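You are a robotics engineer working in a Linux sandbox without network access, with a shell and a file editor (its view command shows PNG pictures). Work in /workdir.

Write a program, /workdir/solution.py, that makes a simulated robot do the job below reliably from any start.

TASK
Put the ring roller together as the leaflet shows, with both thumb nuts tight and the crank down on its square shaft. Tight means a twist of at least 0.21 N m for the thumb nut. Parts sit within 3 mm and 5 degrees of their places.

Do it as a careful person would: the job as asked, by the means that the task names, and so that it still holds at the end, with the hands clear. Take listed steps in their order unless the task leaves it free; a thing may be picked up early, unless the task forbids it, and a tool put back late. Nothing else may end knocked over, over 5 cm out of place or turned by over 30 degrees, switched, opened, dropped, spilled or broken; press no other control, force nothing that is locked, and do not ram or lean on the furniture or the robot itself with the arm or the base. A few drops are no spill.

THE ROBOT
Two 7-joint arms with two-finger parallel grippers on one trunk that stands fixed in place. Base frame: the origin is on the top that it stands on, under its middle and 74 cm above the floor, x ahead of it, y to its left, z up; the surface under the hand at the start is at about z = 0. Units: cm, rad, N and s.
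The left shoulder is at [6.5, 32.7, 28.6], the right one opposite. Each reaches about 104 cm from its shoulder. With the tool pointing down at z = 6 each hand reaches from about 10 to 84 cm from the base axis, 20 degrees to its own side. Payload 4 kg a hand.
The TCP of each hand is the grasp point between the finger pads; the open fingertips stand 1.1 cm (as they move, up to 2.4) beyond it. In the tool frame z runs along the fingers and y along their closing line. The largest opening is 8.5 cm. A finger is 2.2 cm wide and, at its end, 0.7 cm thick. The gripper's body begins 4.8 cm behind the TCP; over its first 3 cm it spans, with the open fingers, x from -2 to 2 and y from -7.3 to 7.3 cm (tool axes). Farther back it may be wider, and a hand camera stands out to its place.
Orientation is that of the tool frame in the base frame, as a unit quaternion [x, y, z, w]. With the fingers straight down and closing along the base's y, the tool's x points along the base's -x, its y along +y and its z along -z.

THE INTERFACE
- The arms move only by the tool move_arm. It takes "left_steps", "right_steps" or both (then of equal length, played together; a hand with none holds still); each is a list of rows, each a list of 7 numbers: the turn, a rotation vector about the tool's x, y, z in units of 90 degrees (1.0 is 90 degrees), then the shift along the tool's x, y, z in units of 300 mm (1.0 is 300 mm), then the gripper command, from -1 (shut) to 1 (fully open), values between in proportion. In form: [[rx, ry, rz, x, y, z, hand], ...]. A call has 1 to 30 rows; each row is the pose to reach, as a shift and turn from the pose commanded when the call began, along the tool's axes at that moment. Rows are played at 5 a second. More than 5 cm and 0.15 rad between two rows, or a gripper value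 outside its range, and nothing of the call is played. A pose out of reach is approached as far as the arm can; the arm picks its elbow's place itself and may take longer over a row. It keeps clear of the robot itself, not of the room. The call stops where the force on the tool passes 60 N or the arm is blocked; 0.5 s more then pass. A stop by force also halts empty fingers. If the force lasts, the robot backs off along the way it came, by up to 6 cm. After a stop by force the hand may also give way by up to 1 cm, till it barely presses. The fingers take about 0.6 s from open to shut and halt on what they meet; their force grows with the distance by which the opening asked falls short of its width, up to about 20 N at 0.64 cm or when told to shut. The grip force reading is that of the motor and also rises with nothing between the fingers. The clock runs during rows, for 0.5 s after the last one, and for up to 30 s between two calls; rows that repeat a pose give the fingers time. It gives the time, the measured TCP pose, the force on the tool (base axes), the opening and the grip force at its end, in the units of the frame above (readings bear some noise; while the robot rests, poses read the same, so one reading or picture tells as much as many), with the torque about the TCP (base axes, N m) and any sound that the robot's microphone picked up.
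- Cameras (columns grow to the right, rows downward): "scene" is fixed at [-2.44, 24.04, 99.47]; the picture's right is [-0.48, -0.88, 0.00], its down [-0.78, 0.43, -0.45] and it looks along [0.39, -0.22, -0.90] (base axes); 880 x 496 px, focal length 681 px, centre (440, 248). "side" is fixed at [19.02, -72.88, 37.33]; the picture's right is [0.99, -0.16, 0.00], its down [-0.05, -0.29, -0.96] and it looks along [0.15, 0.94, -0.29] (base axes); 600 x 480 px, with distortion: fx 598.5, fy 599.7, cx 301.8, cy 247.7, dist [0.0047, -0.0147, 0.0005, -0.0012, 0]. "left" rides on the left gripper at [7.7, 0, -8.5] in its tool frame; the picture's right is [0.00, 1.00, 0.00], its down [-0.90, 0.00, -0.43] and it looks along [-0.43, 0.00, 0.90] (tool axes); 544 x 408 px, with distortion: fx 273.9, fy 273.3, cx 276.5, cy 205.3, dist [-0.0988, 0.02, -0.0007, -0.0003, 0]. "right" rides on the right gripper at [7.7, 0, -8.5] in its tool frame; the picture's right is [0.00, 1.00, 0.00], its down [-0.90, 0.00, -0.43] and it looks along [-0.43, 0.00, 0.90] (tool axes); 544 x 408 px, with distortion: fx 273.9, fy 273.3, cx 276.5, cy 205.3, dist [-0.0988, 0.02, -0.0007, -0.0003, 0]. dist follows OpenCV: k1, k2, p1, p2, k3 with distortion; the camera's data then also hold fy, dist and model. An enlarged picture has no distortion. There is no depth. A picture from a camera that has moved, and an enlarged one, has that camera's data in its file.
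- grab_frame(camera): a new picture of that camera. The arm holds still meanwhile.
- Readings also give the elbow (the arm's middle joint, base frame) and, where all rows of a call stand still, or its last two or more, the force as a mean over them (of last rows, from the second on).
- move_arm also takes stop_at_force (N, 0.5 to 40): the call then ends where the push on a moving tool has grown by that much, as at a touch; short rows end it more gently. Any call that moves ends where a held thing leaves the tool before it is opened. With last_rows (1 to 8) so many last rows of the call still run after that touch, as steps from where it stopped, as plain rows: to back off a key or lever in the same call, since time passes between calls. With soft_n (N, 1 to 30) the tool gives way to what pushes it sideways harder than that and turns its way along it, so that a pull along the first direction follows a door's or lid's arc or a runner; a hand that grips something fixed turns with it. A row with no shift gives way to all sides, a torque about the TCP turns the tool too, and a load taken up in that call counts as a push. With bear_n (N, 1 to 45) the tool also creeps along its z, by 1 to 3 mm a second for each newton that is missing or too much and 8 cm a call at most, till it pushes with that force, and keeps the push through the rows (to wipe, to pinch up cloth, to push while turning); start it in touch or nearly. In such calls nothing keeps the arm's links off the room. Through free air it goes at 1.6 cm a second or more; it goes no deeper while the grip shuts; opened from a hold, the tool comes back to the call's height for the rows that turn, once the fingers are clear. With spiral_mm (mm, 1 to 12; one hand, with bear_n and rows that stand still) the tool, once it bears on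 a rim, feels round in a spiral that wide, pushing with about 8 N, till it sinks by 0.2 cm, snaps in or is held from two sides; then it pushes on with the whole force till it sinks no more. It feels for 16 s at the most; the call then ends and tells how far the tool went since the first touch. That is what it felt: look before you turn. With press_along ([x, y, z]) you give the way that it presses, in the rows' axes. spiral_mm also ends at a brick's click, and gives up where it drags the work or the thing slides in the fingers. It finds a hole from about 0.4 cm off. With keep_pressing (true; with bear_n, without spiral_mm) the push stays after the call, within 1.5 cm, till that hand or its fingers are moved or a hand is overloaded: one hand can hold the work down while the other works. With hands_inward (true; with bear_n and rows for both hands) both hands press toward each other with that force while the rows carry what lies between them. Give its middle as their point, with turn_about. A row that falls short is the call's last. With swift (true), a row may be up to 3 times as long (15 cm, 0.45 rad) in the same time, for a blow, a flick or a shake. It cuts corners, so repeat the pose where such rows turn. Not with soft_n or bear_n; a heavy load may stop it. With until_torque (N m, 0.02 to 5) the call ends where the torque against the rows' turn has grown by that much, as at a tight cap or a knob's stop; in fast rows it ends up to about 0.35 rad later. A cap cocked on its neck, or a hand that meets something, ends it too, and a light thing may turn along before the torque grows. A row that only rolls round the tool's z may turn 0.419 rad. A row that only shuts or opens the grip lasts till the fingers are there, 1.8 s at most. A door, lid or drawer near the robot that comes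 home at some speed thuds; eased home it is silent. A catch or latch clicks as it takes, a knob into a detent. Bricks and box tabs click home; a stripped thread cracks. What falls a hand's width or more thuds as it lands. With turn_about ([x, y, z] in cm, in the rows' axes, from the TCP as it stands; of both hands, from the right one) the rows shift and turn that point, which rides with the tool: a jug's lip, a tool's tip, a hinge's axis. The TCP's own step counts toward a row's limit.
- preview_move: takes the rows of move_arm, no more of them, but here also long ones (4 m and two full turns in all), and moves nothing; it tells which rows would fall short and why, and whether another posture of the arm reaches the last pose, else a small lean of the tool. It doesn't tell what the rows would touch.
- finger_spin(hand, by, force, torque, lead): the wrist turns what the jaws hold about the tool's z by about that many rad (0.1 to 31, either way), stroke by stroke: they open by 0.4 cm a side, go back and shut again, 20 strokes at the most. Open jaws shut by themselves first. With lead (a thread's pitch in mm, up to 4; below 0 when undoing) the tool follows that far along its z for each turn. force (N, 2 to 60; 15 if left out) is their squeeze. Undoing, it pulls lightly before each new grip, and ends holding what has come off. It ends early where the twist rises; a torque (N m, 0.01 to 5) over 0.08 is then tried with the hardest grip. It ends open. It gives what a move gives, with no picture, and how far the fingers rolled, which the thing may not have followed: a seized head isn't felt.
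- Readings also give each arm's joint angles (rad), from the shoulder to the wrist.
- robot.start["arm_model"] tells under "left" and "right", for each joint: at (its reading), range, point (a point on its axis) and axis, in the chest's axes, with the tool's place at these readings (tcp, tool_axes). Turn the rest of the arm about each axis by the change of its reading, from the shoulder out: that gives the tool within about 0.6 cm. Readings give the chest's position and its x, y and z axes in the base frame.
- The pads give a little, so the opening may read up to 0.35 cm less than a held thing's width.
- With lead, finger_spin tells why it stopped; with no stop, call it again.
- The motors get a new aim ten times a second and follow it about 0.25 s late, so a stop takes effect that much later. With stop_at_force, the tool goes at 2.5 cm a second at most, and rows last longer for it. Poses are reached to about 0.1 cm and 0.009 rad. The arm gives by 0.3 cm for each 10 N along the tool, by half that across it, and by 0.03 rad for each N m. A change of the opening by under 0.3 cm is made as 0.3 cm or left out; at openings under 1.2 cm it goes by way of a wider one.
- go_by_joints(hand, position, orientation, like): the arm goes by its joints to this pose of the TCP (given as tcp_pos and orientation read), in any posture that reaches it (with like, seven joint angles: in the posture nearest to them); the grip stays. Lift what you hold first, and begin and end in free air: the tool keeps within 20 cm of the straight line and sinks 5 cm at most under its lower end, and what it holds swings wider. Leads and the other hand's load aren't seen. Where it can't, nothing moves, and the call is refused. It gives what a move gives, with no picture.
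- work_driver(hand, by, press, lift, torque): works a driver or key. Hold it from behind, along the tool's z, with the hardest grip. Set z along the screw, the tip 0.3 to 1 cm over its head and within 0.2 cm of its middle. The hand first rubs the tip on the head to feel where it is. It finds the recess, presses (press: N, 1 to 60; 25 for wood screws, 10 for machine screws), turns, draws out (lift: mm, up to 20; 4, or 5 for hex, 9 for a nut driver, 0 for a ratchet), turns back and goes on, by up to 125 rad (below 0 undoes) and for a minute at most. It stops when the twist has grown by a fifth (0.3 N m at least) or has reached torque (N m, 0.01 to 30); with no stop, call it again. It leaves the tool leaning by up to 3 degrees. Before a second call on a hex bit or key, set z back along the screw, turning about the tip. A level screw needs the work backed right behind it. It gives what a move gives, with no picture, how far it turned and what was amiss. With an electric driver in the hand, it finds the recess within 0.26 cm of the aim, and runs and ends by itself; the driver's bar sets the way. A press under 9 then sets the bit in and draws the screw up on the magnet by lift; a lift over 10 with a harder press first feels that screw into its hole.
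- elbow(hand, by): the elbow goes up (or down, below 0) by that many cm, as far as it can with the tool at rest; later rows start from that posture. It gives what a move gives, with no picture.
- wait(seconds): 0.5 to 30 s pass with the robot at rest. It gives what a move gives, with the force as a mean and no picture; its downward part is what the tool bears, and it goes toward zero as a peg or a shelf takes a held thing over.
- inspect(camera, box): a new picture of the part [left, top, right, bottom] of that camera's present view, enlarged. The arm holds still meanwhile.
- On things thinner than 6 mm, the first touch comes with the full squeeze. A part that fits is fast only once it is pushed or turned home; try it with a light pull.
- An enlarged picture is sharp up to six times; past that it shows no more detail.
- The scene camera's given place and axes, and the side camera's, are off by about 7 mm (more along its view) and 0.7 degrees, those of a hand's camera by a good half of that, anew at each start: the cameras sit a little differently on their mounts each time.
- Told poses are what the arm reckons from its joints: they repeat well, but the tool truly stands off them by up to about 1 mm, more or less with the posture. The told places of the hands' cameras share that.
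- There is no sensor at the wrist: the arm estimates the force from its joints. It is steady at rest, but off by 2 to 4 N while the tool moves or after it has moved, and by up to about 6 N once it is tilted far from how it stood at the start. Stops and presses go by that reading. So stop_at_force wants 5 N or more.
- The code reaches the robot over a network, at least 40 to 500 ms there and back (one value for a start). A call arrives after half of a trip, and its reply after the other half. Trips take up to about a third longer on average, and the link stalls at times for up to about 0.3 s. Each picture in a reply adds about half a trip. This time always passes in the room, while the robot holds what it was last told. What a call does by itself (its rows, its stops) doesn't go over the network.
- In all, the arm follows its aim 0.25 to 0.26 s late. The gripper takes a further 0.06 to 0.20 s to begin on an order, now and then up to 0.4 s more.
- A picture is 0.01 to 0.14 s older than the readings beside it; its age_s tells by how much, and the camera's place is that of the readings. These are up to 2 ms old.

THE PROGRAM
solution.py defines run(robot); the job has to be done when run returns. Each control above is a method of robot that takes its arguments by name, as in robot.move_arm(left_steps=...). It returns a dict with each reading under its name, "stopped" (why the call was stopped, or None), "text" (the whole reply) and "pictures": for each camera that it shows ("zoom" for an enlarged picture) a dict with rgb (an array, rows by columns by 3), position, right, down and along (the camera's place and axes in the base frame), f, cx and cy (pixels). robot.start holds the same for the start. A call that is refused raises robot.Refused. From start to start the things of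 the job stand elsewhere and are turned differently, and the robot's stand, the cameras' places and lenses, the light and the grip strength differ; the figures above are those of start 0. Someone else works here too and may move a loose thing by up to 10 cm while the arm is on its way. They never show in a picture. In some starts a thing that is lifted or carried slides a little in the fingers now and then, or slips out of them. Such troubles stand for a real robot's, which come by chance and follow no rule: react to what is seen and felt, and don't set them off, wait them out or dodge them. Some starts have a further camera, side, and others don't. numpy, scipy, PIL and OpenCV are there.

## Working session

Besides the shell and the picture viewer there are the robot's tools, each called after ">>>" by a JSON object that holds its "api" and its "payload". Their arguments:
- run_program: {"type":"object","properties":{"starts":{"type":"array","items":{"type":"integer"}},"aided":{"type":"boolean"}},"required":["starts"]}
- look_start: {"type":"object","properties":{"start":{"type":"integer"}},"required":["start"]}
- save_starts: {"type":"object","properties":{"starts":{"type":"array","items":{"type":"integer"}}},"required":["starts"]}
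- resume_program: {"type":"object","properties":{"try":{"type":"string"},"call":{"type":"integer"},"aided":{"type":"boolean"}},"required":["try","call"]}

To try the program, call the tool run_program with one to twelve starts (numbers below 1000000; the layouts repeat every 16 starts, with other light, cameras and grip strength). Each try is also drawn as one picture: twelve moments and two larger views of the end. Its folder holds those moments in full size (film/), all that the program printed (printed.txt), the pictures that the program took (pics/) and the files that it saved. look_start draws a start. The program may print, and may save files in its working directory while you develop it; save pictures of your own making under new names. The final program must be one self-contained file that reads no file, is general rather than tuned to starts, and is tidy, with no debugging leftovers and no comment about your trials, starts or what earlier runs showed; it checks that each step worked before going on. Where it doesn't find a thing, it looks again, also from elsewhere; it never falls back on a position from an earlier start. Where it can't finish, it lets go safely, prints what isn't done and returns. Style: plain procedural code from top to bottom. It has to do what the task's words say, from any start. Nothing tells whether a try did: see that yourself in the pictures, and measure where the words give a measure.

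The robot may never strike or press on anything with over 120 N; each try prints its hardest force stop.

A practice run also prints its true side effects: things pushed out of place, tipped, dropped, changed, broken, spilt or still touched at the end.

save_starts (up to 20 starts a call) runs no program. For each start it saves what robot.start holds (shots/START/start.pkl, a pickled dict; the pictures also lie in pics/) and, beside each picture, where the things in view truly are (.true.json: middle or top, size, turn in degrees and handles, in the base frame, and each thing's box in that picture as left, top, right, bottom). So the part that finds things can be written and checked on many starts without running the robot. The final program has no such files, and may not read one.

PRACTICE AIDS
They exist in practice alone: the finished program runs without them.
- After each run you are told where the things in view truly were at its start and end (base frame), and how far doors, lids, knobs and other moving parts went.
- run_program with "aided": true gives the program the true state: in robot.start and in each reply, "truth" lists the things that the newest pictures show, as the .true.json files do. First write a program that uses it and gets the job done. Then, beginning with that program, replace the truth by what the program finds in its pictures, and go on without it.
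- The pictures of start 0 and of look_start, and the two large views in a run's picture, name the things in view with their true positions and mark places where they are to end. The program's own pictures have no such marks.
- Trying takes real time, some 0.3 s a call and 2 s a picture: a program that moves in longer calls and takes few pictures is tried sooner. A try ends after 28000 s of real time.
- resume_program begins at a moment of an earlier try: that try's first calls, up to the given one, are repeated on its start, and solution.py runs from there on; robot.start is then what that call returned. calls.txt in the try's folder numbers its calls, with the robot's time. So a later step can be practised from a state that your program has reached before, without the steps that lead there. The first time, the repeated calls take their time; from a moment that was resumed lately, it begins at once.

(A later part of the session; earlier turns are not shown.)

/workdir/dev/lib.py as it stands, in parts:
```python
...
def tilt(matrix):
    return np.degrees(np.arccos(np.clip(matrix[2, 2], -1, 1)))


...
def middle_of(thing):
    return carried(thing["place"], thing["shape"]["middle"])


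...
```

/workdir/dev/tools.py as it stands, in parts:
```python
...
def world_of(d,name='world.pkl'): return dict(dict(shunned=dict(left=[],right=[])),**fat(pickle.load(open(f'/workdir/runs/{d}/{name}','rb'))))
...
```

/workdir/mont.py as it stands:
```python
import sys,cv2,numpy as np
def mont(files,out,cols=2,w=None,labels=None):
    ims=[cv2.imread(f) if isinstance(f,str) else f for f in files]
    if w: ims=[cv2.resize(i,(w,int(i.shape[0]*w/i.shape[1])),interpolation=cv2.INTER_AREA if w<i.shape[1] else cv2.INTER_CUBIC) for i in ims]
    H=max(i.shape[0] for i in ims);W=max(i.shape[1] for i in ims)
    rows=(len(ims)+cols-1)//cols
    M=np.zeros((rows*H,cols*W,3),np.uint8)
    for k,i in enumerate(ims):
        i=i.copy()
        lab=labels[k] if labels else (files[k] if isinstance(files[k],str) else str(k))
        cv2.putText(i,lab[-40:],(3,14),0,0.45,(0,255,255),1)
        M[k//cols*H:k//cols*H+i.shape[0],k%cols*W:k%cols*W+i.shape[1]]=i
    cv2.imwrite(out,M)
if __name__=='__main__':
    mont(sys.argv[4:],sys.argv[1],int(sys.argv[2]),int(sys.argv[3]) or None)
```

>>> {"api": "run_program", "payload": {"starts": [512,513,514,515,517,519,520,521,523,525,526,527], "aided": true}}

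```text
start 512: the program ran to its end; ended at 653 s after 333 calls; force stops 0; side effects: none; picture: runs/038_start512/film.png
truly, at the start (base frame, cm): bronze bush middle [38.4, 34.3, 1.8], turned 13.0 degrees; grooved roller middle [18.1, 6.6, 1.5], turned 41.0 degrees; bronze bush middle [38.5, 22.9, 1.8], turned 132.0 degrees; grooved roller middle [26.6, 23.5, 1.5], turned 37.0 degrees; knurled drive roller middle [17.9, -2.4, 2.5], turned 85.0 degrees; bridge plate middle [14.1, -14.9, 0.5], turned 9.0 degrees; crank middle [41.8, -17.7, 5.1], turned -112.0 degrees; thumb nut middle [35.0, 43.5, 0.8], turned -82.0 degrees; thumb nut middle [18.0, 15.1, 0.8], turned 177.0 degrees; crank rest middle [40.2, -14.0, 1.8], turned -58.0 degrees; rolled steel ring middle [63.9, 52.9, 2.4], turned -79.0 degrees; rolled steel ring middle [64.0, 53.0, 0.8], turned -90.0 degrees; leaflet middle [60.5, 13.5, 13.3], turned -82.0 degrees; roller rest middle [27.5, -29.0, 1.1], turned -90.0 degrees
truly, at the end (base frame, cm): bronze bush middle [28.2, 1.5, 3.8], turned -169.0 degrees; grooved roller middle [28.2, 10.4, 3.8], turned 43.0 degrees; bronze bush middle [28.2, 10.5, 3.8], turned 146.0 degrees; grooved roller middle [28.2, 1.5, 3.8], turned 1.0 degrees; knurled drive roller middle [34.6, 5.9, 5.0], turned -180.0 degrees; bridge plate middle [31.5, 5.9, 6.0], turned -90.0 degrees; crank middle [34.6, 0.8, 10.2], turned -90.0 degrees; thumb nut middle [28.2, 1.5, 7.3], turned -102.0 degrees; thumb nut middle [28.2, 10.5, 8.1], turned 91.0 degrees
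step 0 bush call 27 clock 55.6
step 1 bush call 59 clock 115.9
step 2 roller call 143 clock 294.5
step 3 roller call 158 clock 318.4
step 4 drive call 191 clock 373.8
step 5 bridge call 220 clock 436.1
step 6 nut call 235 clock 462.9
step 7 nut call 285 clock 565.1
step 8 crank call 301 clock 586.5
The ring roller is put together.
clock 652.5 real 2023

start 513: the program ran to its end; ended at 265 s after 149 calls; force stops 0; side effects: none; picture: runs/038_start513/film.png
truly, at the start (base frame, cm): bronze bush middle [12.6, 25.6, 1.8], turned -37.0 degrees; grooved roller middle [44.8, -0.7, 1.5], turned -71.0 degrees; bronze bush middle [39.5, 17.1, 1.8], turned -179.0 degrees; grooved roller middle [16.7, 9.9, 1.5], turned -127.0 degrees; knurled drive roller middle [16.2, -7.5, 4.5], turned -45.0 degrees; bridge plate middle [18.8, -24.8, 0.5], turned -66.0 degrees; crank middle [38.2, -18.7, 3.0], turned 153.0 degrees; thumb nut middle [45.8, 20.8, 0.8], turned -92.0 degrees; thumb nut middle [34.3, 14.6, 0.8], turned 94.0 degrees; leaflet middle [62.8, -3.3, 13.3], turned -90.0 degrees; crank rest middle [35.7, -26.2, 1.8], turned -96.0 degrees; rolled steel ring middle [63.9, 42.9, 2.4], turned -79.0 degrees; rolled steel ring middle [64.0, 43.0, 0.8], turned -90.0 degrees
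truly, at the end (base frame, cm): bronze bush middle [28.2, 0.5, 3.8], turned -39.0 degrees; grooved roller middle [44.8, -0.7, 1.5], turned -71.0 degrees; bronze bush middle [41.8, 11.6, 1.2], turned 57.0 degrees; grooved roller middle [16.7, 9.9, 1.5], turned -127.0 degrees; knurled drive roller middle [16.2, -7.5, 4.5], turned -45.0 degrees; bridge plate middle [18.8, -24.8, 0.5], turned -66.0 degrees; crank middle [38.2, -18.7, 3.0], turned 153.0 degrees; thumb nut middle [45.8, 20.8, 0.8], turned -92.0 degrees; thumb nut middle [34.3, 14.6, 0.8], turned 94.0 degrees; roller rest middle [27.5, -39.0, 1.1], turned -90.0 degrees
step 0 bush call 30 clock 65.0
step 1 bush call 46 clock 97.8
Not done: fit a bush, fit a roller, fit a roller, fit a drive, fit a bridge, fit a nut, fit a nut, fit a crank, turn the crank as shown
clock 265.1 real 877

start 514: the program ran to its end; ended at 457 s after 254 calls; force stops 0; side effects: none; picture: runs/038_start514/film.png
truly, at the start (base frame, cm): bronze bush middle [21.7, 37.2, 1.8], turned 38.0 degrees; grooved roller middle [6.2, 9.0, 1.5], turned -87.0 degrees; bronze bush middle [26.5, 31.7, 1.8], turned 1.0 degrees; grooved roller middle [45.2, 27.5, 1.5], turned 103.0 degrees; knurled drive roller middle [19.7, -35.9, 4.5], turned -39.0 degrees; bridge plate middle [29.2, -22.8, 0.5], turned -107.0 degrees; crank middle [39.4, -39.4, 2.9], turned 171.0 degrees; thumb nut middle [42.7, 12.4, 0.8], turned 67.0 degrees; thumb nut middle [35.1, 12.5, 0.8], turned 136.0 degrees; leaflet middle [62.3, -1.9, 13.3], turned -85.0 degrees; crank rest middle [40.5, -27.5, 1.8], turned -90.0 degrees; rolled steel ring middle [63.9, 42.9, 2.4], turned -79.0 degrees; rolled steel ring middle [64.0, 43.0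, 0.8], turned -90.0 degrees; roller rest middle [27.5, -39.0, 1.1], turned -90.0 degrees
truly, at the end (base frame, cm): bronze bush middle [28.2, 0.5, 3.8], turned 68.0 degrees; grooved roller middle [28.2, 0.5, 3.8], turned -104.0 degrees; bronze bush middle [28.2, -8.5, 3.8], turned -12.0 degrees; grooved roller middle [28.3, -8.5, 3.8], turned 59.0 degrees; knurled drive roller middle [34.6, -4.0, 5.0], turned 0.0 degrees; bridge plate middle [31.5, -4.0, 5.9], turned -90.0 degrees; crank middle [34.7, -9.0, 10.5], turned -90.0 degrees; thumb nut middle [28.2, -8.5, 8.1], turned 164.0 degrees; thumb nut middle [28.2, 0.5, 8.1], turned 34.0 degrees; roller rest middle [27.5, -39.0, 1.1], turned -90.0 degrees
step 0 bush call 28 clock 61.2
step 1 bush call 44 clock 93.3
step 2 roller call 59 clock 114.4
step 3 roller call 74 clock 136.4
step 4 drive call 112 clock 219.5
step 5 bridge call 127 clock 239.1
step 6 nut call 142 clock 260.8
step 7 nut call 158 clock 279.5
step 8 crank call 218 clock 389.7
The ring roller is put together.
clock 457.4 real 1665

start 515: the program ran to its end; ended at 382 s after 231 calls; force stops 0; side effects: none; picture: runs/038_start515/film.png
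truly, at the start (base frame, cm): bronze bush middle [13.2, 27.4, 1.8], turned 52.0 degrees; grooved roller middle [40.0, 15.0, 1.5], turned 144.0 degrees; bronze bush middle [48.6, 14.9, 1.8], turned -75.0 degrees; grooved roller middle [14.5, 10.0, 1.5], turned -156.0 degrees; knurled drive roller middle [41.7, -42.3, 4.5], turned -127.0 degrees; bridge plate middle [21.3, -26.5, 0.5], turned 2.0 degrees; crank middle [15.7, -18.8, 2.9], turned 53.0 degrees; thumb nut middle [43.5, 30.9, 0.8], turned -85.0 degrees; thumb nut middle [22.1, 28.1, 0.8], turned -7.0 degrees; leaflet middle [60.4, -16.2, 13.3], turned -97.0 degrees; crank rest middle [40.5, -27.5, 1.8], turned -90.0 degrees; grease tin middle [67.0, -46.0, 4.3], turned -102.0 degrees; roller rest middle [27.5, -39.0, 1.1], turned -90.0 degrees; rolled steel ring middle [63.9, 42.9, 2.4], turned -79.0 degrees
truly, at the end (base frame, cm): bronze bush middle [28.2, 0.6, 3.8], turned 48.0 degrees; grooved roller middle [28.2, 0.6, 3.8], turned 158.0 degrees; bronze bush middle [28.2, -8.5, 3.8], turned -89.0 degrees; grooved roller middle [28.2, -8.4, 3.8], turned -169.0 degrees; knurled drive roller middle [34.6, -4.1, 5.0], turned -89.0 degrees; bridge plate middle [31.6, -4.1, 6.0], turned -91.0 degrees; crank middle [34.8, -9.3, 10.2], turned -89.0 degrees; thumb nut middle [28.2, 0.5, 8.1], turned -154.0 degrees; thumb nut middle [28.2, -8.5, 8.1], turned -126.0 degrees; roller rest middle [27.5, -39.0, 1.1], turned -90.0 degrees
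step 0 bush call 28 clock 55.1
step 1 bush call 44 clock 81.0
step 2 roller call 59 clock 99.8
step 3 roller call 74 clock 116.9
step 4 drive call 89 clock 134.0
step 5 bridge call 104 clock 152.5
step 6 nut call 122 clock 185.9
step 7 nut call 138 clock 204.8
step 8 crank call 158 clock 240.6
The ring roller is put together.
clock 381.9 real 1409

start 517: the program ran to its end; ended at 568 s after 317 calls; force stops 0; side effects: roller nut1 on the floor; picture: runs/038_start517/film.png
truly, at the start (base frame, cm): bronze bush middle [20.7, 9.5, 1.8], turned -74.0 degrees; grooved roller middle [11.5, 44.9, 1.5], turned -75.0 degrees; bronze bush middle [14.7, 20.4, 1.8], turned -138.0 degrees; grooved roller middle [30.1, 33.7, 1.5], turned 14.0 degrees; knurled drive roller middle [40.9, -20.1, 4.5], turned 169.0 degrees; bridge plate middle [17.8, -5.1, 0.5], turned 8.0 degrees; crank middle [35.9, 22.9, 3.8], turned 147.0 degrees; thumb nut middle [27.9, 51.3, 0.8], turned -173.0 degrees; thumb nut middle [26.7, 42.1, 0.8], turned -28.0 degrees; rolled steel ring middle [63.9, 62.9, 2.4], turned -79.0 degrees; rolled steel ring middle [64.0, 63.0, 0.8], turned -90.0 degrees; leaflet middle [60.7, 6.0, 13.3], turned -84.0 degrees; crank rest middle [40.5, -7.5, 1.8], turned -90.0 degrees; roller rest middle [27.5, -19.0, 1.1], turned -90.0 degrees
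truly, at the end (base frame, cm): bronze bush middle [28.2, 20.5, 3.8], turned -87.0 degrees; grooved roller middle [28.2, 11.6, 3.8], turned -44.0 degrees; bronze bush middle [28.2, 11.6, 3.8], turned 36.0 degrees; grooved roller middle [28.2, 20.5, 3.8], turned 28.0 degrees; knurled drive roller middle [34.6, 16.0, 5.0], turned -180.0 degrees; bridge plate middle [31.6, 16.0, 5.9], turned -90.0 degrees; crank middle [35.9, 22.9, 3.8], turned 147.0 degrees; thumb nut middle [-39.2, 86.4, -73.2], turned 104.0 degrees; thumb nut middle [28.2, 20.5, 8.1], turned -68.0 degrees
step 0 bush call 31 clock 65.5
step 1 bush call 49 clock 91.8
step 2 roller call 98 clock 168.7
step 3 roller call 113 clock 190.1
step 4 drive call 142 clock 239.4
step 5 bridge call 160 clock 276.4
step 6 nut call 190 clock 321.7
step 7 nut call 289 clock 511.5
Not done: fit a nut, fit a crank, turn the crank as shown
clock 568.2 real 1803

start 519: the program ran to its end; ended at 625 s after 293 calls; force stops 0; side effects: roller nut2 on the floor; picture: runs/038_start519/film.png
truly, at the start (base frame, cm): bronze bush middle [14.3, -19.3, 1.8], turned 149.0 degrees; grooved roller middle [18.9, -0.5, 1.5], turned -84.0 degrees; bronze bush middle [29.9, 36.0, 1.8], turned -167.0 degrees; grooved roller middle [40.6, 28.7, 1.5], turned 138.0 degrees; knurled drive roller middle [27.5, -41.7, 2.5], turned -82.0 degrees; bridge plate middle [27.6, -23.0, 0.5], turned 137.0 degrees; crank middle [25.9, -30.6, 2.9], turned -165.0 degrees; thumb nut middle [17.1, 8.4, 0.8], turned 20.0 degrees; thumb nut middle [23.2, 11.1, 0.8], turned -58.0 degrees; leaflet middle [58.5, -1.7, 13.3], turned -78.0 degrees; crank rest middle [40.5, -27.5, 1.8], turned -90.0 degrees; grease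 tin middle [67.0, -46.0, 4.3], turned -102.0 degrees; roller rest middle [17.0, -41.5, 1.1], turned -82.0 degrees
truly, at the end (base frame, cm): bronze bush middle [28.2, -8.5, 3.8], turned 91.0 degrees; grooved roller middle [28.2, 0.5, 3.8], turned -83.0 degrees; bronze bush middle [28.2, 0.5, 3.8], turned 150.0 degrees; grooved roller middle [28.2, -8.4, 3.8], turned 115.0 degrees; knurled drive roller middle [34.6, -4.0, 5.0], turned 90.0 degrees; bridge plate middle [31.6, -4.0, 5.9], turned -90.0 degrees; crank middle [25.9, -30.6, 2.9], turned -165.0 degrees; thumb nut middle [28.2, 0.5, 8.1], turned -81.0 degrees; thumb nut middle [-26.1, -198.1, -72.5], turned 104.0 degrees; roller rest middle [17.0, -41.5, 1.1], turned -82.0 degrees
step 0 bush call 24 clock 57.8
step 1 bush call 57 clock 124.2
step 2 roller call 84 clock 177.4
step 3 roller call 99 clock 201.8
step 4 drive call 152 clock 316.9
step 5 bridge call 168 clock 349.3
step 6 nut call 204 clock 422.7
step 7 nut call 266 clock 566.5
Not done: fit a nut, fit a crank, turn the crank as shown
clock 625.1 real 1881

start 520: the program ran to its end; ended at 488 s after 263 calls; force stops 0; side effects: none; picture: runs/038_start520/film.png
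truly, at the start (base frame, cm): bronze bush middle [34.1, 28.8, 1.8], turned 80.0 degrees; grooved roller middle [17.8, 12.7, 1.5], turned 74.0 degrees; bronze bush middle [31.2, 39.0, 1.8], turned -43.0 degrees; grooved roller middle [48.3, 46.6, 1.5], turned -175.0 degrees; knurled drive roller middle [47.2, -33.6, 4.5], turned -25.0 degrees; bridge plate middle [28.5, -14.4, 0.5], turned -105.0 degrees; crank middle [38.7, -6.3, 2.9], turned -133.0 degrees; thumb nut middle [40.3, 19.4, 0.8], turned -25.0 degrees; thumb nut middle [17.0, 36.3, 0.8], turned -106.0 degrees; rolled steel ring middle [63.9, 52.9, 2.4], turned -79.0 degrees; rolled steel ring middle [64.0, 53.0, 0.8], turned -90.0 degrees; leaflet middle [60.2, 1.0, 13.3], turned -99.0 degrees; crank rest middle [40.5, -17.5, 1.8], turned -90.0 degrees; roller rest middle [27.5, -29.0, 1.1], turned -90.0 degrees
truly, at the end (base frame, cm): bronze bush middle [28.2, 10.5, 3.8], turned 52.0 degrees; grooved roller middle [28.2, 1.5, 3.8], turned 65.0 degrees; bronze bush middle [28.2, 1.5, 3.8], turned -100.0 degrees; grooved roller middle [28.3, 10.5, 3.8], turned 94.0 degrees; knurled drive roller middle [34.6, 5.9, 5.0], turned -1.0 degrees; bridge plate middle [31.6, 5.9, 6.0], turned -91.0 degrees; crank middle [34.5, 0.6, 10.2], turned -91.0 degrees; thumb nut middle [28.2, 1.5, 8.1], turned 127.0 degrees; thumb nut middle [28.2, 10.5, 8.1], turned -175.0 degrees
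step 0 bush call 30 clock 54.2
step 1 bush call 46 clock 90.6
step 2 roller call 63 clock 120.4
step 3 roller call 78 clock 145.7
step 4 drive call 128 clock 232.8
step 5 bridge call 143 clock 257.0
step 6 nut call 159 clock 286.8
step 7 nut call 177 clock 323.2
step 8 crank call 233 clock 426.1
The ring roller is put together.
clock 487.5 real 1702

start 521: the program ran to its end; ended at 435 s after 272 calls; force stops 0; side effects: none; picture: runs/038_start521/film.png
truly, at the start (base frame, cm): bronze bush middle [40.6, 32.6, 1.8], turned 67.0 degrees; grooved roller middle [23.0, 39.9, 1.5], turned 133.0 degrees; bronze bush middle [39.4, 41.9, 1.8], turned 145.0 degrees; grooved roller middle [28.0, 61.2, 1.5], turned -143.0 degrees; knurled drive roller middle [13.0, -12.5, 4.5], turned -42.0 degrees; bridge plate middle [12.8, 16.1, 0.5], turned -145.0 degrees; crank middle [41.1, 28.1, 2.9], turned 162.0 degrees; thumb nut middle [19.8, 28.5, 0.8], turned 65.0 degrees; thumb nut middle [31.1, 42.7, 0.8], turned -66.0 degrees; crank rest middle [40.5, -7.5, 1.8], turned -90.0 degrees; roller rest middle [27.5, -19.0, 1.1], turned -90.0 degrees; leaflet middle [61.7, 25.2, 13.3], turned -86.0 degrees; rolled steel ring middle [63.9, 62.9, 2.4], turned -79.0 degrees
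truly, at the end (base frame, cm): bronze bush middle [28.2, 11.5, 3.8], turned 24.0 degrees; grooved roller middle [28.2, 11.6, 3.8], turned 43.0 degrees; bronze bush middle [28.2, 20.5, 3.8], turned 107.0 degrees; grooved roller middle [28.3, 20.6, 3.8], turned 160.0 degrees; knurled drive roller middle [34.6, 15.9, 5.0], turned 0.0 degrees; bridge plate middle [31.6, 15.9, 6.0], turned -91.0 degrees; crank middle [34.6, 10.6, 10.2], turned -90.0 degrees; thumb nut middle [28.2, 20.5, 8.1], turned -9.0 degrees; thumb nut middle [28.2, 11.5, 8.1], turned 97.0 degrees
step 0 bush call 28 clock 49.0
step 1 bush call 59 clock 99.2
step 2 roller call 74 clock 118.0
step 3 roller call 112 clock 179.0
step 4 drive call 127 clock 201.3
step 5 bridge call 142 clock 221.2
step 6 nut call 180 clock 295.7
step 7 nut call 196 clock 312.5
step 8 crank call 231 clock 369.0
The ring roller is put together.
clock 434.7 real 1566

start 523: the program ran to its end; ended at 664 s after 367 calls; force stops 0; side effects: none; picture: runs/038_start523/film.png
truly, at the start (base frame, cm): bronze bush middle [11.6, 26.4, 1.8], turned 102.0 degrees; grooved roller middle [9.4, 48.1, 1.5], turned 73.0 degrees; bronze bush middle [44.9, 20.2, 1.8], turned -54.0 degrees; grooved roller middle [32.2, 50.9, 1.5], turned 17.0 degrees; knurled drive roller middle [31.1, 7.0, 4.5], turned 17.0 degrees; bridge plate middle [16.0, 5.3, 0.5], turned 67.0 degrees; crank middle [44.5, 3.2, 3.6], turned 59.0 degrees; thumb nut middle [23.7, 63.4, 0.8], turned -105.0 degrees; thumb nut middle [46.1, 25.8, 0.8], turned -101.0 degrees; crank rest middle [42.5, 0.6, 1.8], turned -85.0 degrees; roller rest middle [27.5, -9.0, 1.1], turned -90.0 degrees; leaflet middle [64.4, 28.5, 13.3],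 turned -87.0 degrees; rolled steel ring middle [63.9, 72.9, 2.4], turned -79.0 degrees; rolled steel ring middle [64.0, 73.0, 0.8], turned -90.0 degrees; grease tin middle [67.0, -16.0, 4.3], turned -102.0 degrees
truly, at the end (base frame, cm): grooved roller middle [28.2, 30.6, 3.8], turned 71.0 degrees; bronze bush middle [28.2, 21.5, 3.8], turned -19.0 degrees; grooved roller middle [28.1, 21.5, 3.8], turned -45.0 degrees; knurled drive roller middle [34.6, 25.9, 5.0], turned 0.0 degrees; bridge plate middle [31.6, 25.9, 6.0], turned -91.0 degrees; crank middle [34.6, 20.6, 10.2], turned -90.0 degrees; thumb nut middle [28.2, 30.5, 8.1], turned -145.0 degrees; thumb nut middle [28.2, 21.5, 8.1], turned 34.0 degrees
step 0 bush call 56 clock 102.8
step 1 bush call 73 clock 143.4
step 2 roller call 92 clock 171.7
step 3 roller call 107 clock 191.1
step 4 drive call 124 clock 220.3
step 5 bridge call 159 clock 277.6
step 6 nut call 174 clock 298.6
step 7 nut call 297 clock 527.8
step 8 crank call 344 clock 618.1
The ring roller is put together.
clock 664.3 real 2128

start 525: the program ran to its end; ended at 246 s after 116 calls; force stops 0; side effects: none; picture: runs/038_start525/film.png
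truly, at the start (base frame, cm): bronze bush middle [19.6, -21.0, 1.8], turned 16.0 degrees; grooved roller middle [39.6, 41.0, 1.5], turned -113.0 degrees; bronze bush middle [27.3, 15.9, 1.8], turned 84.0 degrees; grooved roller middle [19.0, 20.5, 1.5], turned 23.0 degrees; knurled drive roller middle [24.1, -27.5, 4.5], turned -71.0 degrees; bridge plate middle [15.2, -6.3, 0.5], turned -131.0 degrees; crank middle [41.5, -14.7, 1.3], turned 64.0 degrees; thumb nut middle [33.4, 31.4, 0.8], turned 63.0 degrees; thumb nut middle [35.2, 23.3, 0.8], turned 25.0 degrees; crank rest middle [40.5, -27.5, 1.8], turned -90.0 degrees; leaflet middle [57.6, -8.3, 13.3], turned -94.0 degrees; roller rest middle [27.5, -39.0, 1.1], turned -90.0 degrees
truly, at the end (base frame, cm): bronze bush middle [28.3, -8.5, 3.8], turned -125.0 degrees; grooved roller middle [39.6, 41.0, 1.5], turned -113.0 degrees; bronze bush middle [28.2, 0.6, 3.8], turned 53.0 degrees; grooved roller middle [28.2, 0.6, 3.8], turned 9.0 degrees; knurled drive roller middle [24.1, -27.5, 4.5], turned -71.0 degrees; bridge plate middle [14.0, -18.1, 0.5], turned -150.0 degrees; crank middle [41.5, -14.7, 1.3], turned 64.0 degrees; thumb nut middle [33.4, 31.4, 0.8], turned 63.0 degrees; thumb nut middle [35.2, 23.3, 0.8], turned 25.0 degrees; roller rest middle [27.5, -39.0, 1.1], turned -90.0 degrees
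step 0 bush call 29 clock 66.4
step 1 bush call 45 clock 97.6
step 2 roller call 83 clock 172.7
step 3 roller call 101 clock 205.7
Not done: fit a roller, fit a drive, fit a bridge, fit a nut, fit a nut, fit a crank, turn the crank as shown
clock 245.4 real 858

start 526: the program ran to its end; ended at 653 s after 341 calls; force stops 0; side effects: none; picture: runs/038_start526/film.png
truly, at the start (base frame, cm): bronze bush middle [37.8, -52.6, 1.8], turned 75.0 degrees; grooved roller middle [22.9, -45.1, 1.5], turned 81.0 degrees; bronze bush middle [19.2, -9.0, 1.8], turned -14.0 degrees; grooved roller middle [25.4, -59.1, 1.5], turned -52.0 degrees; knurled drive roller middle [6.9, -21.6, 4.5], turned 15.0 degrees; bridge plate middle [36.1, -16.3, 0.5], turned 162.0 degrees; crank middle [49.5, -26.1, 2.9], turned -35.0 degrees; thumb nut middle [12.8, -55.7, 0.8], turned -72.0 degrees; thumb nut middle [34.1, -37.2, 0.8], turned -66.0 degrees; roller rest middle [22.5, 9.0, 1.1], turned 90.0 degrees
truly, at the end (base frame, cm): bronze bush middle [21.8, -21.5, 3.8], turned 141.0 degrees; grooved roller middle [21.7, -21.5, 3.8], turned 57.0 degrees; bronze bush middle [21.8, -30.6, 3.8], turned 23.0 degrees; grooved roller middle [21.7, -30.6, 3.8], turned -127.0 degrees; knurled drive roller middle [15.4, -25.9, 5.0], turned 0.0 degrees; bridge plate middle [18.4, -25.9, 6.0], turned 89.0 degrees; crank middle [15.4, -20.8, 10.4], turned 90.0 degrees; thumb nut middle [21.8, -30.5, 8.1], turned -44.0 degrees; thumb nut middle [21.8, -21.5, 8.1], turned -168.0 degrees
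step 0 bush call 27 clock 53.9
step 1 bush call 42 clock 85.4
step 2 roller call 93 clock 166.9
step 3 roller call 110 clock 201.2
step 4 drive call 125 clock 223.5
step 5 bridge call 171 clock 308.5
step 6 nut call 204 clock 363.2
step 7 nut call 235 clock 422.3
step 8 crank call 262 clock 461.6
The ring roller is put together.
clock 653.1 real 2101

start 527: the program ran to its end; ended at 437 s after 238 calls; force stops 0; side effects: none; picture: runs/038_start527/film.png
truly, at the start (base frame, cm): bronze bush middle [36.1, 30.6, 1.8], turned 102.0 degrees; grooved roller middle [55.1, 43.8, 1.5], turned 4.0 degrees; bronze bush middle [22.2, 28.8, 1.8], turned 29.0 degrees; grooved roller middle [43.0, 38.3, 1.5], turned 148.0 degrees; knurled drive roller middle [30.7, -30.5, 2.5], turned 14.0 degrees; bridge plate middle [17.1, -4.0, 0.5], turned 113.0 degrees; crank middle [22.4, -1.0, 3.5], turned -12.0 degrees; thumb nut middle [26.0, 50.4, 0.8], turned 82.0 degrees; thumb nut middle [46.2, 12.3, 0.8], turned 60.0 degrees; rolled steel ring middle [63.9, 62.9, 2.4], turned -79.0 degrees; rolled steel ring middle [64.0, 63.0, 0.8], turned -90.0 degrees; crank rest middle [40.5, -7.5, 1.8], turned -90.0 degrees; leaflet middle [61.3, 16.2, 13.3], turned -86.0 degrees; roller rest middle [27.5, -21.2, 1.1], turned -76.0 degrees
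truly, at the end (base frame, cm): bronze bush middle [28.2, 20.5, 3.8], turned 130.0 degrees; grooved roller middle [28.1, 11.6, 3.8], turned -100.0 degrees; bronze bush middle [28.2, 11.5, 3.8], turned -16.0 degrees; grooved roller middle [28.2, 20.5, 3.8], turned 163.0 degrees; knurled drive roller middle [34.6, 15.9, 5.0], turned -91.0 degrees; bridge plate middle [31.6, 15.9, 6.0], turned -91.0 degrees; crank middle [34.5, 10.6, 10.2], turned -91.0 degrees; thumb nut middle [28.2, 20.5, 8.1], turned -105.0 degrees; thumb nut middle [28.2, 11.5, 8.1], turned -40.0 degrees
step 0 bush call 29 clock 51.2
step 1 bush call 45 clock 84.4
step 2 roller call 60 clock 103.7
step 3 roller call 82 clock 151.5
step 4 drive call 97 clock 176.5
step 5 bridge call 132 clock 244.5
step 6 nut call 161 clock 308.5
step 7 nut call 177 clock 331.4
step 8 crank call 193 clock 349.3
The ring roller is put together.
clock 436.4 real 1600
```

```bash
cd /workdir; dev/lg 038_start525 'STEP 3' '' 230 | grep -v -e grab_frame | cut -c1-230 | head -40; echo; dev/lg 038_start513 'STEP 1' '' 175 | grep -v -e ' mv ' -e '<survey>' -e plate_shift | head -70
```

```text
[ 205.7] === STEP 3 roller after call 101
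[ 205.7]   <survey> ['crank[ 41.54 -14.56   1.31] t90 h64 q0.83 s1.00', 'bridge[15.18 -6.2   0.5 ] t0 h-41 q0.84 s1.00', 'drive[ 24.2  -27.4    4.45] t0 h20 q0.76 s1.00', 'nut[33.28 31.57  0.75] t0 h-1 q0.79 s0.92', 'nut[35.16 23.
[ 205.7]   <best_plan> None
[ 205.7]   <best_plan> None
[ 205.7]   <set_aside> False
[ 205.7]   <best_plan> bridge left c5.9 open5.2 w3.2 g[ 3.   -0.    2.48] tilt 0/0 goal[ 12.32 -15.1    0.  ] t0 h-60
[ 205.7]   <best_plan> bridge left c5.9 open5.2 w3.2 g[ 3.   -0.    2.48] tilt 0/0 goal[ 12.32 -15.1    0.  ] t0 h-60
[ 212.9] #102 mv right 18  p [19.93, -63.83, 32.59] w 5.88 F [-0.7, -0.7, 0.6] Mz 0.07 q [-1.3  0.1 -0.1  1.7  0.   1.3  0. ]  
[ 218.8] #103 mv left 22  p [14.81, -5.41, 13.79] w 5.21 F [0.0, -0.8, -1.5] Mz 0.0 q [ 0.8  0.5 -0.7  1.9  0.4  0.9 -1.1]  
[ 220.6] #104 mv left 1  p [14.9, -5.95, 9.41] w 5.21 F [-0.1, -0.9, -1.2] Mz -0.01 q [ 0.9  0.6 -0.6  1.9  0.5  0.8 -1.1]  
[ 220.6]   <best_plan> bridge left c4.7 open5.2 w3.2 g[ 3.   -0.    2.48] tilt 0/0 goal[ 12.32 -15.1    0.  ] t0 h-60
[ 226.7] #106 mv left 2 {'saf': 12} p [14.98, -6.02, 2.44] w 5.21 F [1.6, -0.4, -0.3] Mz 0.1 q [ 1.   0.7 -0.5  2.   0.7  0.6 -1.3]  
[ 228.1] #107 mv left 1  p [15.02, -5.98, 2.48] w 3.19 F [0.6, 0.0, -0.4] Mz -0.19 q [ 1.   0.7 -0.5  2.   0.7  0.6 -1.3]  
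[ 228.1]   <close_on> True
[ 228.1]   <pick> True
[ 228.1]   <best_plan> bridge left c4.6 open8.5 w3.2 g[ 3.   -0.    2.48] tilt 0/0 goal[ 12.32 -15.1    0.  ] t0 h-60
[ 229.9] #108 mv left 4  p [13.72, -17.82, 5.4] w 3.19 F [0.4, -1.1, -4.5] Mz -0.18 q [ 1.   0.9 -0.7  1.6  0.7  0.9 -0.9]  
[ 229.9]   <measure_held> True change in tool frame [-0.05 -0.34 -0.35 -0.13 -0.19  0.04] [0.77 0.77 0.77]
[ 231.4] #110 mv left 1 {'saf': 8} p [13.72, -17.86, 4.57] w 3.19 F [-0.1, -1.1, -4.2] Mz -0.12 q [ 1.   0.9 -0.7  1.6  0.7  0.9 -0.9]  
[ 232.9] #111 mv left 1 {'saf': 8} p [13.77, -17.81, 2.56] w 3.19 F [0.7, -0.7, -3.7] Mz -0.03 q [ 1.1  0.9 -0.6  1.6  0.7  0.9 -0.9]  
[ 234.1] #112 mv left 1  p [13.79, -17.83, 2.61] w 4.16 F [0.9, -0.2, -0.3] Mz -0.02 q [ 1.1  0.9 -0.6  1.6  0.7  0.9 -0.9]  
[ 235.4] #113 mv left 3  p [13.7, -17.8, 9.64] w 4.16 F [-0.1, -0.5, -0.3] Mz -0.18 q [ 1.   0.8 -0.7  1.5  0.6  1.  -0.8]  
[ 235.4]   <set_down> None
[ 235.4]   <set_aside> True
[ 235.4]   <survey> ['crank[ 41.54 -14.56   1.31] t90 h64 q0.83 s1.00', 'drive[ 24.2  -27.4    4.45] t0 h20 q0.76 s1.00', 'nut[33.28 31.57  0.75] t0 h-1 q0.79 s0.92', 'nut[35.16 23.48  0.75] t0 h-1 q0.80 s1.00', 'roller[6.03 1.73 
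[ 235.4]   <best_plan> None
[ 235.4]   <best_plan> None
[ 235.4]   <set_aside> False
[ 235.4]   <set_down> None
[ 244.1] #115 mv left 22  p [25.89, 58.02, 28.4] w 4.16 F [0.3, -0.3, -0.3] Mz -0.25 q [-0.8  0.1  0.2  1.9 -0.   1.2  0.2]  
[ 245.4] #116 mv left 3  p [20.12, 64.02, 32.47] w 4.16 F [0.5, -1.2, -0.6] Mz -0.13 q [-0.9  0.1  0.3  1.7 -0.   1.3  0. ]  

[  97.8] === STEP 1 bush after call 46
[  97.8]   <best_plan> bush right c3.1 open4.0 w2.0 g[ 0.   -0.    3.21] tilt 0/0 goal[28.22 -8.56  2.  ] t0 h-15
[  97.8]   <best_plan> bush right c3.1 open4.0 w2.0 g[ 0.   -0.    3.21] tilt 0/0 goal[28.22 -8.56  2.  ] t0 h-15
[ 102.1]   <best_plan> bush right c3.0 open4.0 w2.0 g[ 0.   -0.    3.21] tilt 0/0 goal[28.22 -8.56  2.  ] t0 h45
[ 108.3]   <close_on> True
[ 108.3]   <pick> True
[ 108.3] !!! DROP bush at [35.82  8.79  8.21]
[ 114.7]   <lower_onto_seat> False
[ 114.7]   <offset> (array([0.17, 1.15, 0.39]), array([-0.01, -0.17]), 'h 1.9')
[ 116.9]   <offset> (array([ 0.02, -0.46,  0.17]), array([ 0.01, -0.01]), 'h -0.6')
[ 116.9]   <confirm> (False, 'bush[28.22 -8.56  3.75] t0 h45 q0.88 s1.00')
[ 121.8]   <search> ['bush[35.04 11.36  1.21] t99 h37 q0.86 s1.00']
[ 121.8]   <best_plan> None
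[ 121.8]   <best_plan> bush right c43.4 open4.4 w3.5 g[-1.8  -0.    1.75] tilt 9/9 goal[43.59 11.31  1.48] t99 h-23
[ 121.8]   <best_plan> bush right c43.4 open4.4 w3.5 g[-1.8  -0.    1.75] tilt 9/9 goal[43.59 11.31  1.48] t99 h-23
[ 131.7]   <best_plan> bush right c42.4 open4.4 w3.5 g[-1.8  -0.    1.75] tilt 9/9 goal[43.59 11.32  1.48] t99 h-23
[ 138.3]   <close_on> True
[ 138.3]   <pick> True
[ 138.3]   <best_plan> bush right c36.3 open8.5 w3.5 g[-1.8  -0.    1.75] tilt 9/9 goal[43.59 11.32  1.48] t99 h-20
[ 141.6]   <measure_held> True change in tool frame [ 0.1   0.02 -0.12 -0.07  0.09 -0.01] [0.92 0.92 0.92]
[ 146.9]   <set_down> None
[ 146.9]   <set_aside> True
[ 146.9]   <best_plan> bush right c10.7 open4.0 w2.0 g[-1.77 -0.    3.09] tilt 54/45 goal[28.22 -8.56  2.  ] t0 h-165
[ 146.9]   <best_plan> bush right c10.7 open4.0 w2.0 g[-1.77 -0.    3.09] tilt 54/45 goal[28.22 -8.56  2.  ] t0 h-165
[ 151.5]   <shun> right [40.4  12.32  2.76] 15 reach_for
[ 151.5]   <best_plan> bush right c25.2 open4.0 w2.0 g[-1.77 -0.    3.09] tilt 54/45 goal[28.22 -8.56  2.  ] t0 h-165
[ 152.8]   <shun> right [40.4  12.32  2.76] 15 reach_for
[ 152.8]   <best_plan> bush right c40.2 open4.0 w2.0 g[-1.77 -0.    3.09] tilt 54/45 goal[28.22 -8.56  2.  ] t0 h-165
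[ 154.3]   <shun> right [40.4  12.32  2.76] 15 reach_for
[ 154.3]   <best_plan> bush right c55.2 open4.0 w2.0 g[-1.77 -0.    3.09] tilt 54/45 goal[28.22 -8.56  2.  ] t0 h-165
[ 155.7]   <shun> right [40.4  12.32  2.76] 15 reach_for
[ 155.7]   <best_plan> bush right c69.9 open4.0 w2.0 g[-1.45 -0.    3.55] tilt 54/45 goal[28.22 -8.56  2.  ] t0 h-165
[ 155.7]   <shun> right [40.4  12.32  2.76] 2.5 pick
[ 155.7]   <pick> False
[ 155.7]   <best_plan> bush right c72.4 open4.0 w2.0 g[-1.45 -0.    3.55] tilt 54/45 goal[28.22 -8.56  2.  ] t0 h-165
[ 155.7]   <best_plan> bush right c72.4 open4.0 w2.0 g[-1.45 -0.    3.55] tilt 54/45 goal[28.22 -8.56  2.  ] t0 h-165
[ 157.3]   <shun> right [40.03 12.51  2.38] 15 reach_for
[ 157.3]   <best_plan> bush right c87.4 open4.0 w2.0 g[-1.45 -0.    3.55] tilt 54/45 goal[28.22 -8.56  2.  ] t0 h-165
[ 158.7]   <shun> right [40.03 12.51  2.38] 15 reach_for
[ 158.7]   <best_plan> bush right c102.1 open4.0 w2.0 g[-1.77 -0.    3.09] tilt 54/45 goal[28.22 -8.56  2.  ] t0 h-165
[ 160.1]   <shun> right [40.4  12.32  2.76] 15 reach_for
[ 160.1]   <best_plan> bush right c117.0 open4.0 w2.0 g[-1.45 -0.    3.55] tilt 54/45 goal[28.22 -8.56  2.  ] t0 h-165
[ 161.7]   <shun> right [40.03 12.51  2.38] 15 reach_for
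[ 161.7]   <best_plan> bush right c131.7 open4.0 w2.0 g[-1.77 -0.    3.09] tilt 54/45 goal[28.22 -8.56  2.  ] t0 h-165
[ 161.7]   <shun> right [40.03 12.51  2.38] 2.5 pick
[ 161.7]   <pick> False
[ 161.7]   <best_plan> bush right c134.2 open4.0 w2.0 g[-1.77 -0.    3.09] tilt 54/45 goal[28.22 -8.56  2.  ] t0 h-165
[ 161.7]   <best_plan> bush right c134.2 open4.0 w2.0 g[-1.77 -0.    3.09] tilt 54/45 goal[28.22 -8.56  2.  ] t0 h-165
[ 163.2]   <shun> right [40.4  12.32  2.76] 15 reach_for
[ 163.2]   <best_plan> bush right c149.2 open4.0 w2.0 g[-1.77 -0.    3.09] tilt 54/45 goal[28.22 -8.56  2.  ] t0 h-165
[ 164.6]   <shun> right [40.4  12.32  2.76] 15 reach_for
[ 164.6]   <best_plan> bush right c163.8 open4.0 w2.0 g[-1.45 -0.    3.55] tilt 54/45 goal[28.22 -8.56  2.  ] t0 h-165
[ 166.1]   <shun> right [40.03 12.51  2.38] 15 reach_for
[ 166.1]   <best_plan> bush right c178.8 open4.0 w2.0 g[-1.77 -0.    3.09] tilt 54/45 goal[28.22 -8.56  2.  ] t0 h-165
[ 167.7]   <shun> right [40.4  12.32  2.76] 15 reach_for
[ 167.7]   <best_plan> bush right c193.5 open4.0 w2.0 g[-1.45 -0.    3.55] tilt 54/45 goal[28.22 -8.56  2.  ] t0 h-165
[ 167.7]   <shun> right [40.4  12.32  2.76] 2.5 pick
[ 167.7]   <pick> False
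[ 167.7]   <best_plan> bush right c196.0 open4.0 w2.0 g[-1.45 -0.    3.55] tilt 54/45 goal[28.22 -8.56  2.  ] t0 h-165
[ 167.7]   <best_plan> bush right c196.0 open4.0 w2.0 g[-1.45 -0.    3.55] tilt 54/45 goal[28.22 -8.56  2.  ] t0 h-165
[ 169.3]   <shun> right [40.03 12.51  2.38] 15 reach_for
[ 169.3]   <best_plan> bush right c211.0 open4.0 w2.0 g[-1.45 -0.    3.55] tilt 54/45 goal[28.22 -8.56  2.  ] t0 h-165
[ 170.7]   <shun> right [40.03 12.51  2.38] 15 reach_for
[ 170.7]   <best_plan> bush right c225.7 open4.0 w2.0 g[-1.77 -0.    3.09] tilt 54/45 goal[28.22 -8.56  2.  ] t0 h-165
[ 172.0]   <shun> right [40.4  12.32  2.76] 15 reach_for
[ 172.0]   <best_plan> bush right c240.6 open4.0 w2.0 g[-1.45 -0.    3.55] tilt 54/45 goal[28.22 -8.56  2.  ] t0 h-165
[ 173.5]   <shun> right [40.03 12.51  2.38] 15 reach_for
[ 173.5]   <best_plan> bush right c255.3 open4.0 w2.0 g[-1.77 -0.    3.09] tilt 54/45 goal[28.22 -8.56  2.  ] t0 h-165
[ 173.5]   <shun> right [40.03 12.51  2.38] 2.5 pick
[ 173.5]   <pick> False
```

```bash
cd /workdir && dev/lg 038_start513 '146.9\]   <set_aside' '157.3' 420 | grep ' mv ' | head -3; dev/lg 038_start513 '138.3\]   <pick' '146.9\]   <set_aside' 200 | grep ' mv '; echo; grep -n 'roller\[ *[56]\.[0-9]* *[12]\.' runs/038_start525/log.txt | head -5 | cut -c1-200; grep -n 'DROP\|STEP' runs/038_start525/log.txt; python - <<'E'
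import sys; sys.path.insert(0,'dev')
from tools import *
w=world_of('038_start525')
for t in w['things']: print(t['kind'],middle_of(t),round(tilt(t['place'])),round(float(t['quality']),2),round(t.get('share',0),2),round(t.get('scale',0)),t['seated'])
E
```

```text
[ 151.5] #76 mv right 18  p [35.87, 14.56, 11.91] w 4.08 F [-0.5, -3.5, 2.8] Mz 0.46 q [ 1.5  1.   0.   1.3  0.9  1.4 -2.3]  right hand out of reach, approached as far as the arm can: row 17 (row 17: the arm would meet the other arm; short by 1.0 cm and 0.0 rad)
[ 152.8] #77 mv right 4  p [35.74, 14.64, 11.53] w 4.08 F [0.3, -3.2, 3.5] Mz 0.3 q [ 1.5  1.   0.   1.3  0.9  1.4 -2.3]  right hand out of reach, approached as far as the arm can: row 3 (row 3: the arm would meet the other arm; short by 0.5 cm and 0.0 rad)
[ 154.3] #78 mv right 4  p [35.72, 14.67, 11.44] w 4.08 F [0.1, -3.0, 2.7] Mz 0.19 q [ 1.5  1.   0.   1.3  0.9  1.4 -2.3]  right hand out of reach, approached as far as the arm can: row 3 (row 3: the arm would meet the other arm; short by 0.5 cm and 0.0 rad)
[ 141.6] #69 mv right 10  p [41.71, 12.04, 5.98] w 3.52 F [-1.2, 0.2, 0.2] Mz 0.02 q [ 0.7  0.9 -0.6  1.4  0.7  1.  -0.3]  
[ 143.0] #71 mv right 1 {'saf': 8} p [41.74, 12.17, 4.97] w 3.52 F [-0.4, -1.0, 1.2] Mz 0.0 q [ 0.7  1.  -0.6  1.4  0.8  1.  -0.3]  
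[ 144.5] #72 mv right 1 {'saf': 8} p [41.64, 12.22, 3.02] w 3.52 F [1.2, -0.9, 3.6] Mz 0.03 q [ 0.7  1.  -0.6  1.4  0.8  1.  -0.4]  
[ 145.6] #73 mv right 1  p [41.68, 12.21, 3.05] w 4.56 F [1.1, -0.9, 4.1] Mz 0.03 q [ 0.7  1.  -0.6  1.4  0.8  1.  -0.3]  
[ 146.9] #74 mv right 3  p [40.73, 12.59, 9.94] w 4.56 F [0.1, -0.5, 0.3] Mz 0.08 q [ 0.7  0.9 -0.6  1.4  0.7  1.1 -0.3]  

35:[  66.4]   <settle> explain roller[5.18 1.58 1.5 ] t0 h-4 q0.55 s0.36
36:[  66.4]   <settle> explain roller[6.05 1.74 2.49] t90 h-175 q0.58 s0.62
37:[  66.4]   <settle> explain roller[5.32 2.23 2.49] t90 h-93 q0.60 s0.40
38:[  66.4]   <settle> explain roller[6.08 1.73 2.49] t90 h3 q0.57 s0.62
58:[  66.4]   <settle> explain roller[5.2  1.57 1.5 ] t0 h4 q0.54 s0.36
65:[  66.4] === STEP 0 bush after call 29
98:[  97.6] === STEP 1 bush after call 45
113:[ 116.1] !!! DROP bush at [27.35 -9.67 13.76]
179:[ 172.7] === STEP 2 roller after call 83
214:[ 205.7] === STEP 3 roller after call 101
leaflet [58.32 -8.48 12.9 ] 1 23.66 0 0 True
plate [31.2  -3.88  3.73] 0 0.77 1.0 5 True
crank [ 41.54 -14.56   1.31] 90 0.83 1.0 23 False
crank_rest [ 40.57 -27.46   1.79] 0 0.64 1.0 22 False
roller_rest [ 27.57 -38.95   1.09] 0 0.78 1.0 22 False
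drive [ 24.2  -27.4    4.45] 0 0.76 1.0 22 False
nut [33.28 31.57  0.75] 0 0.79 0.92 22 False
nut [35.16 23.48  0.75] 0 0.8 1.0 22 False
roller [6.03 1.73 2.49] 90 0.61 0.61 23 False
bush [28.19  0.61  3.75] 0 0.84 0.88 57 True
bush [28.21 -8.39  3.75] 0 0.93 0.84 55 True
roller [28.19  0.61  3.8 ] 0 0.88 0.98 48 True
bridge [ 14.09 -18.     0.49] 0 0.79 0.9 14 False
```

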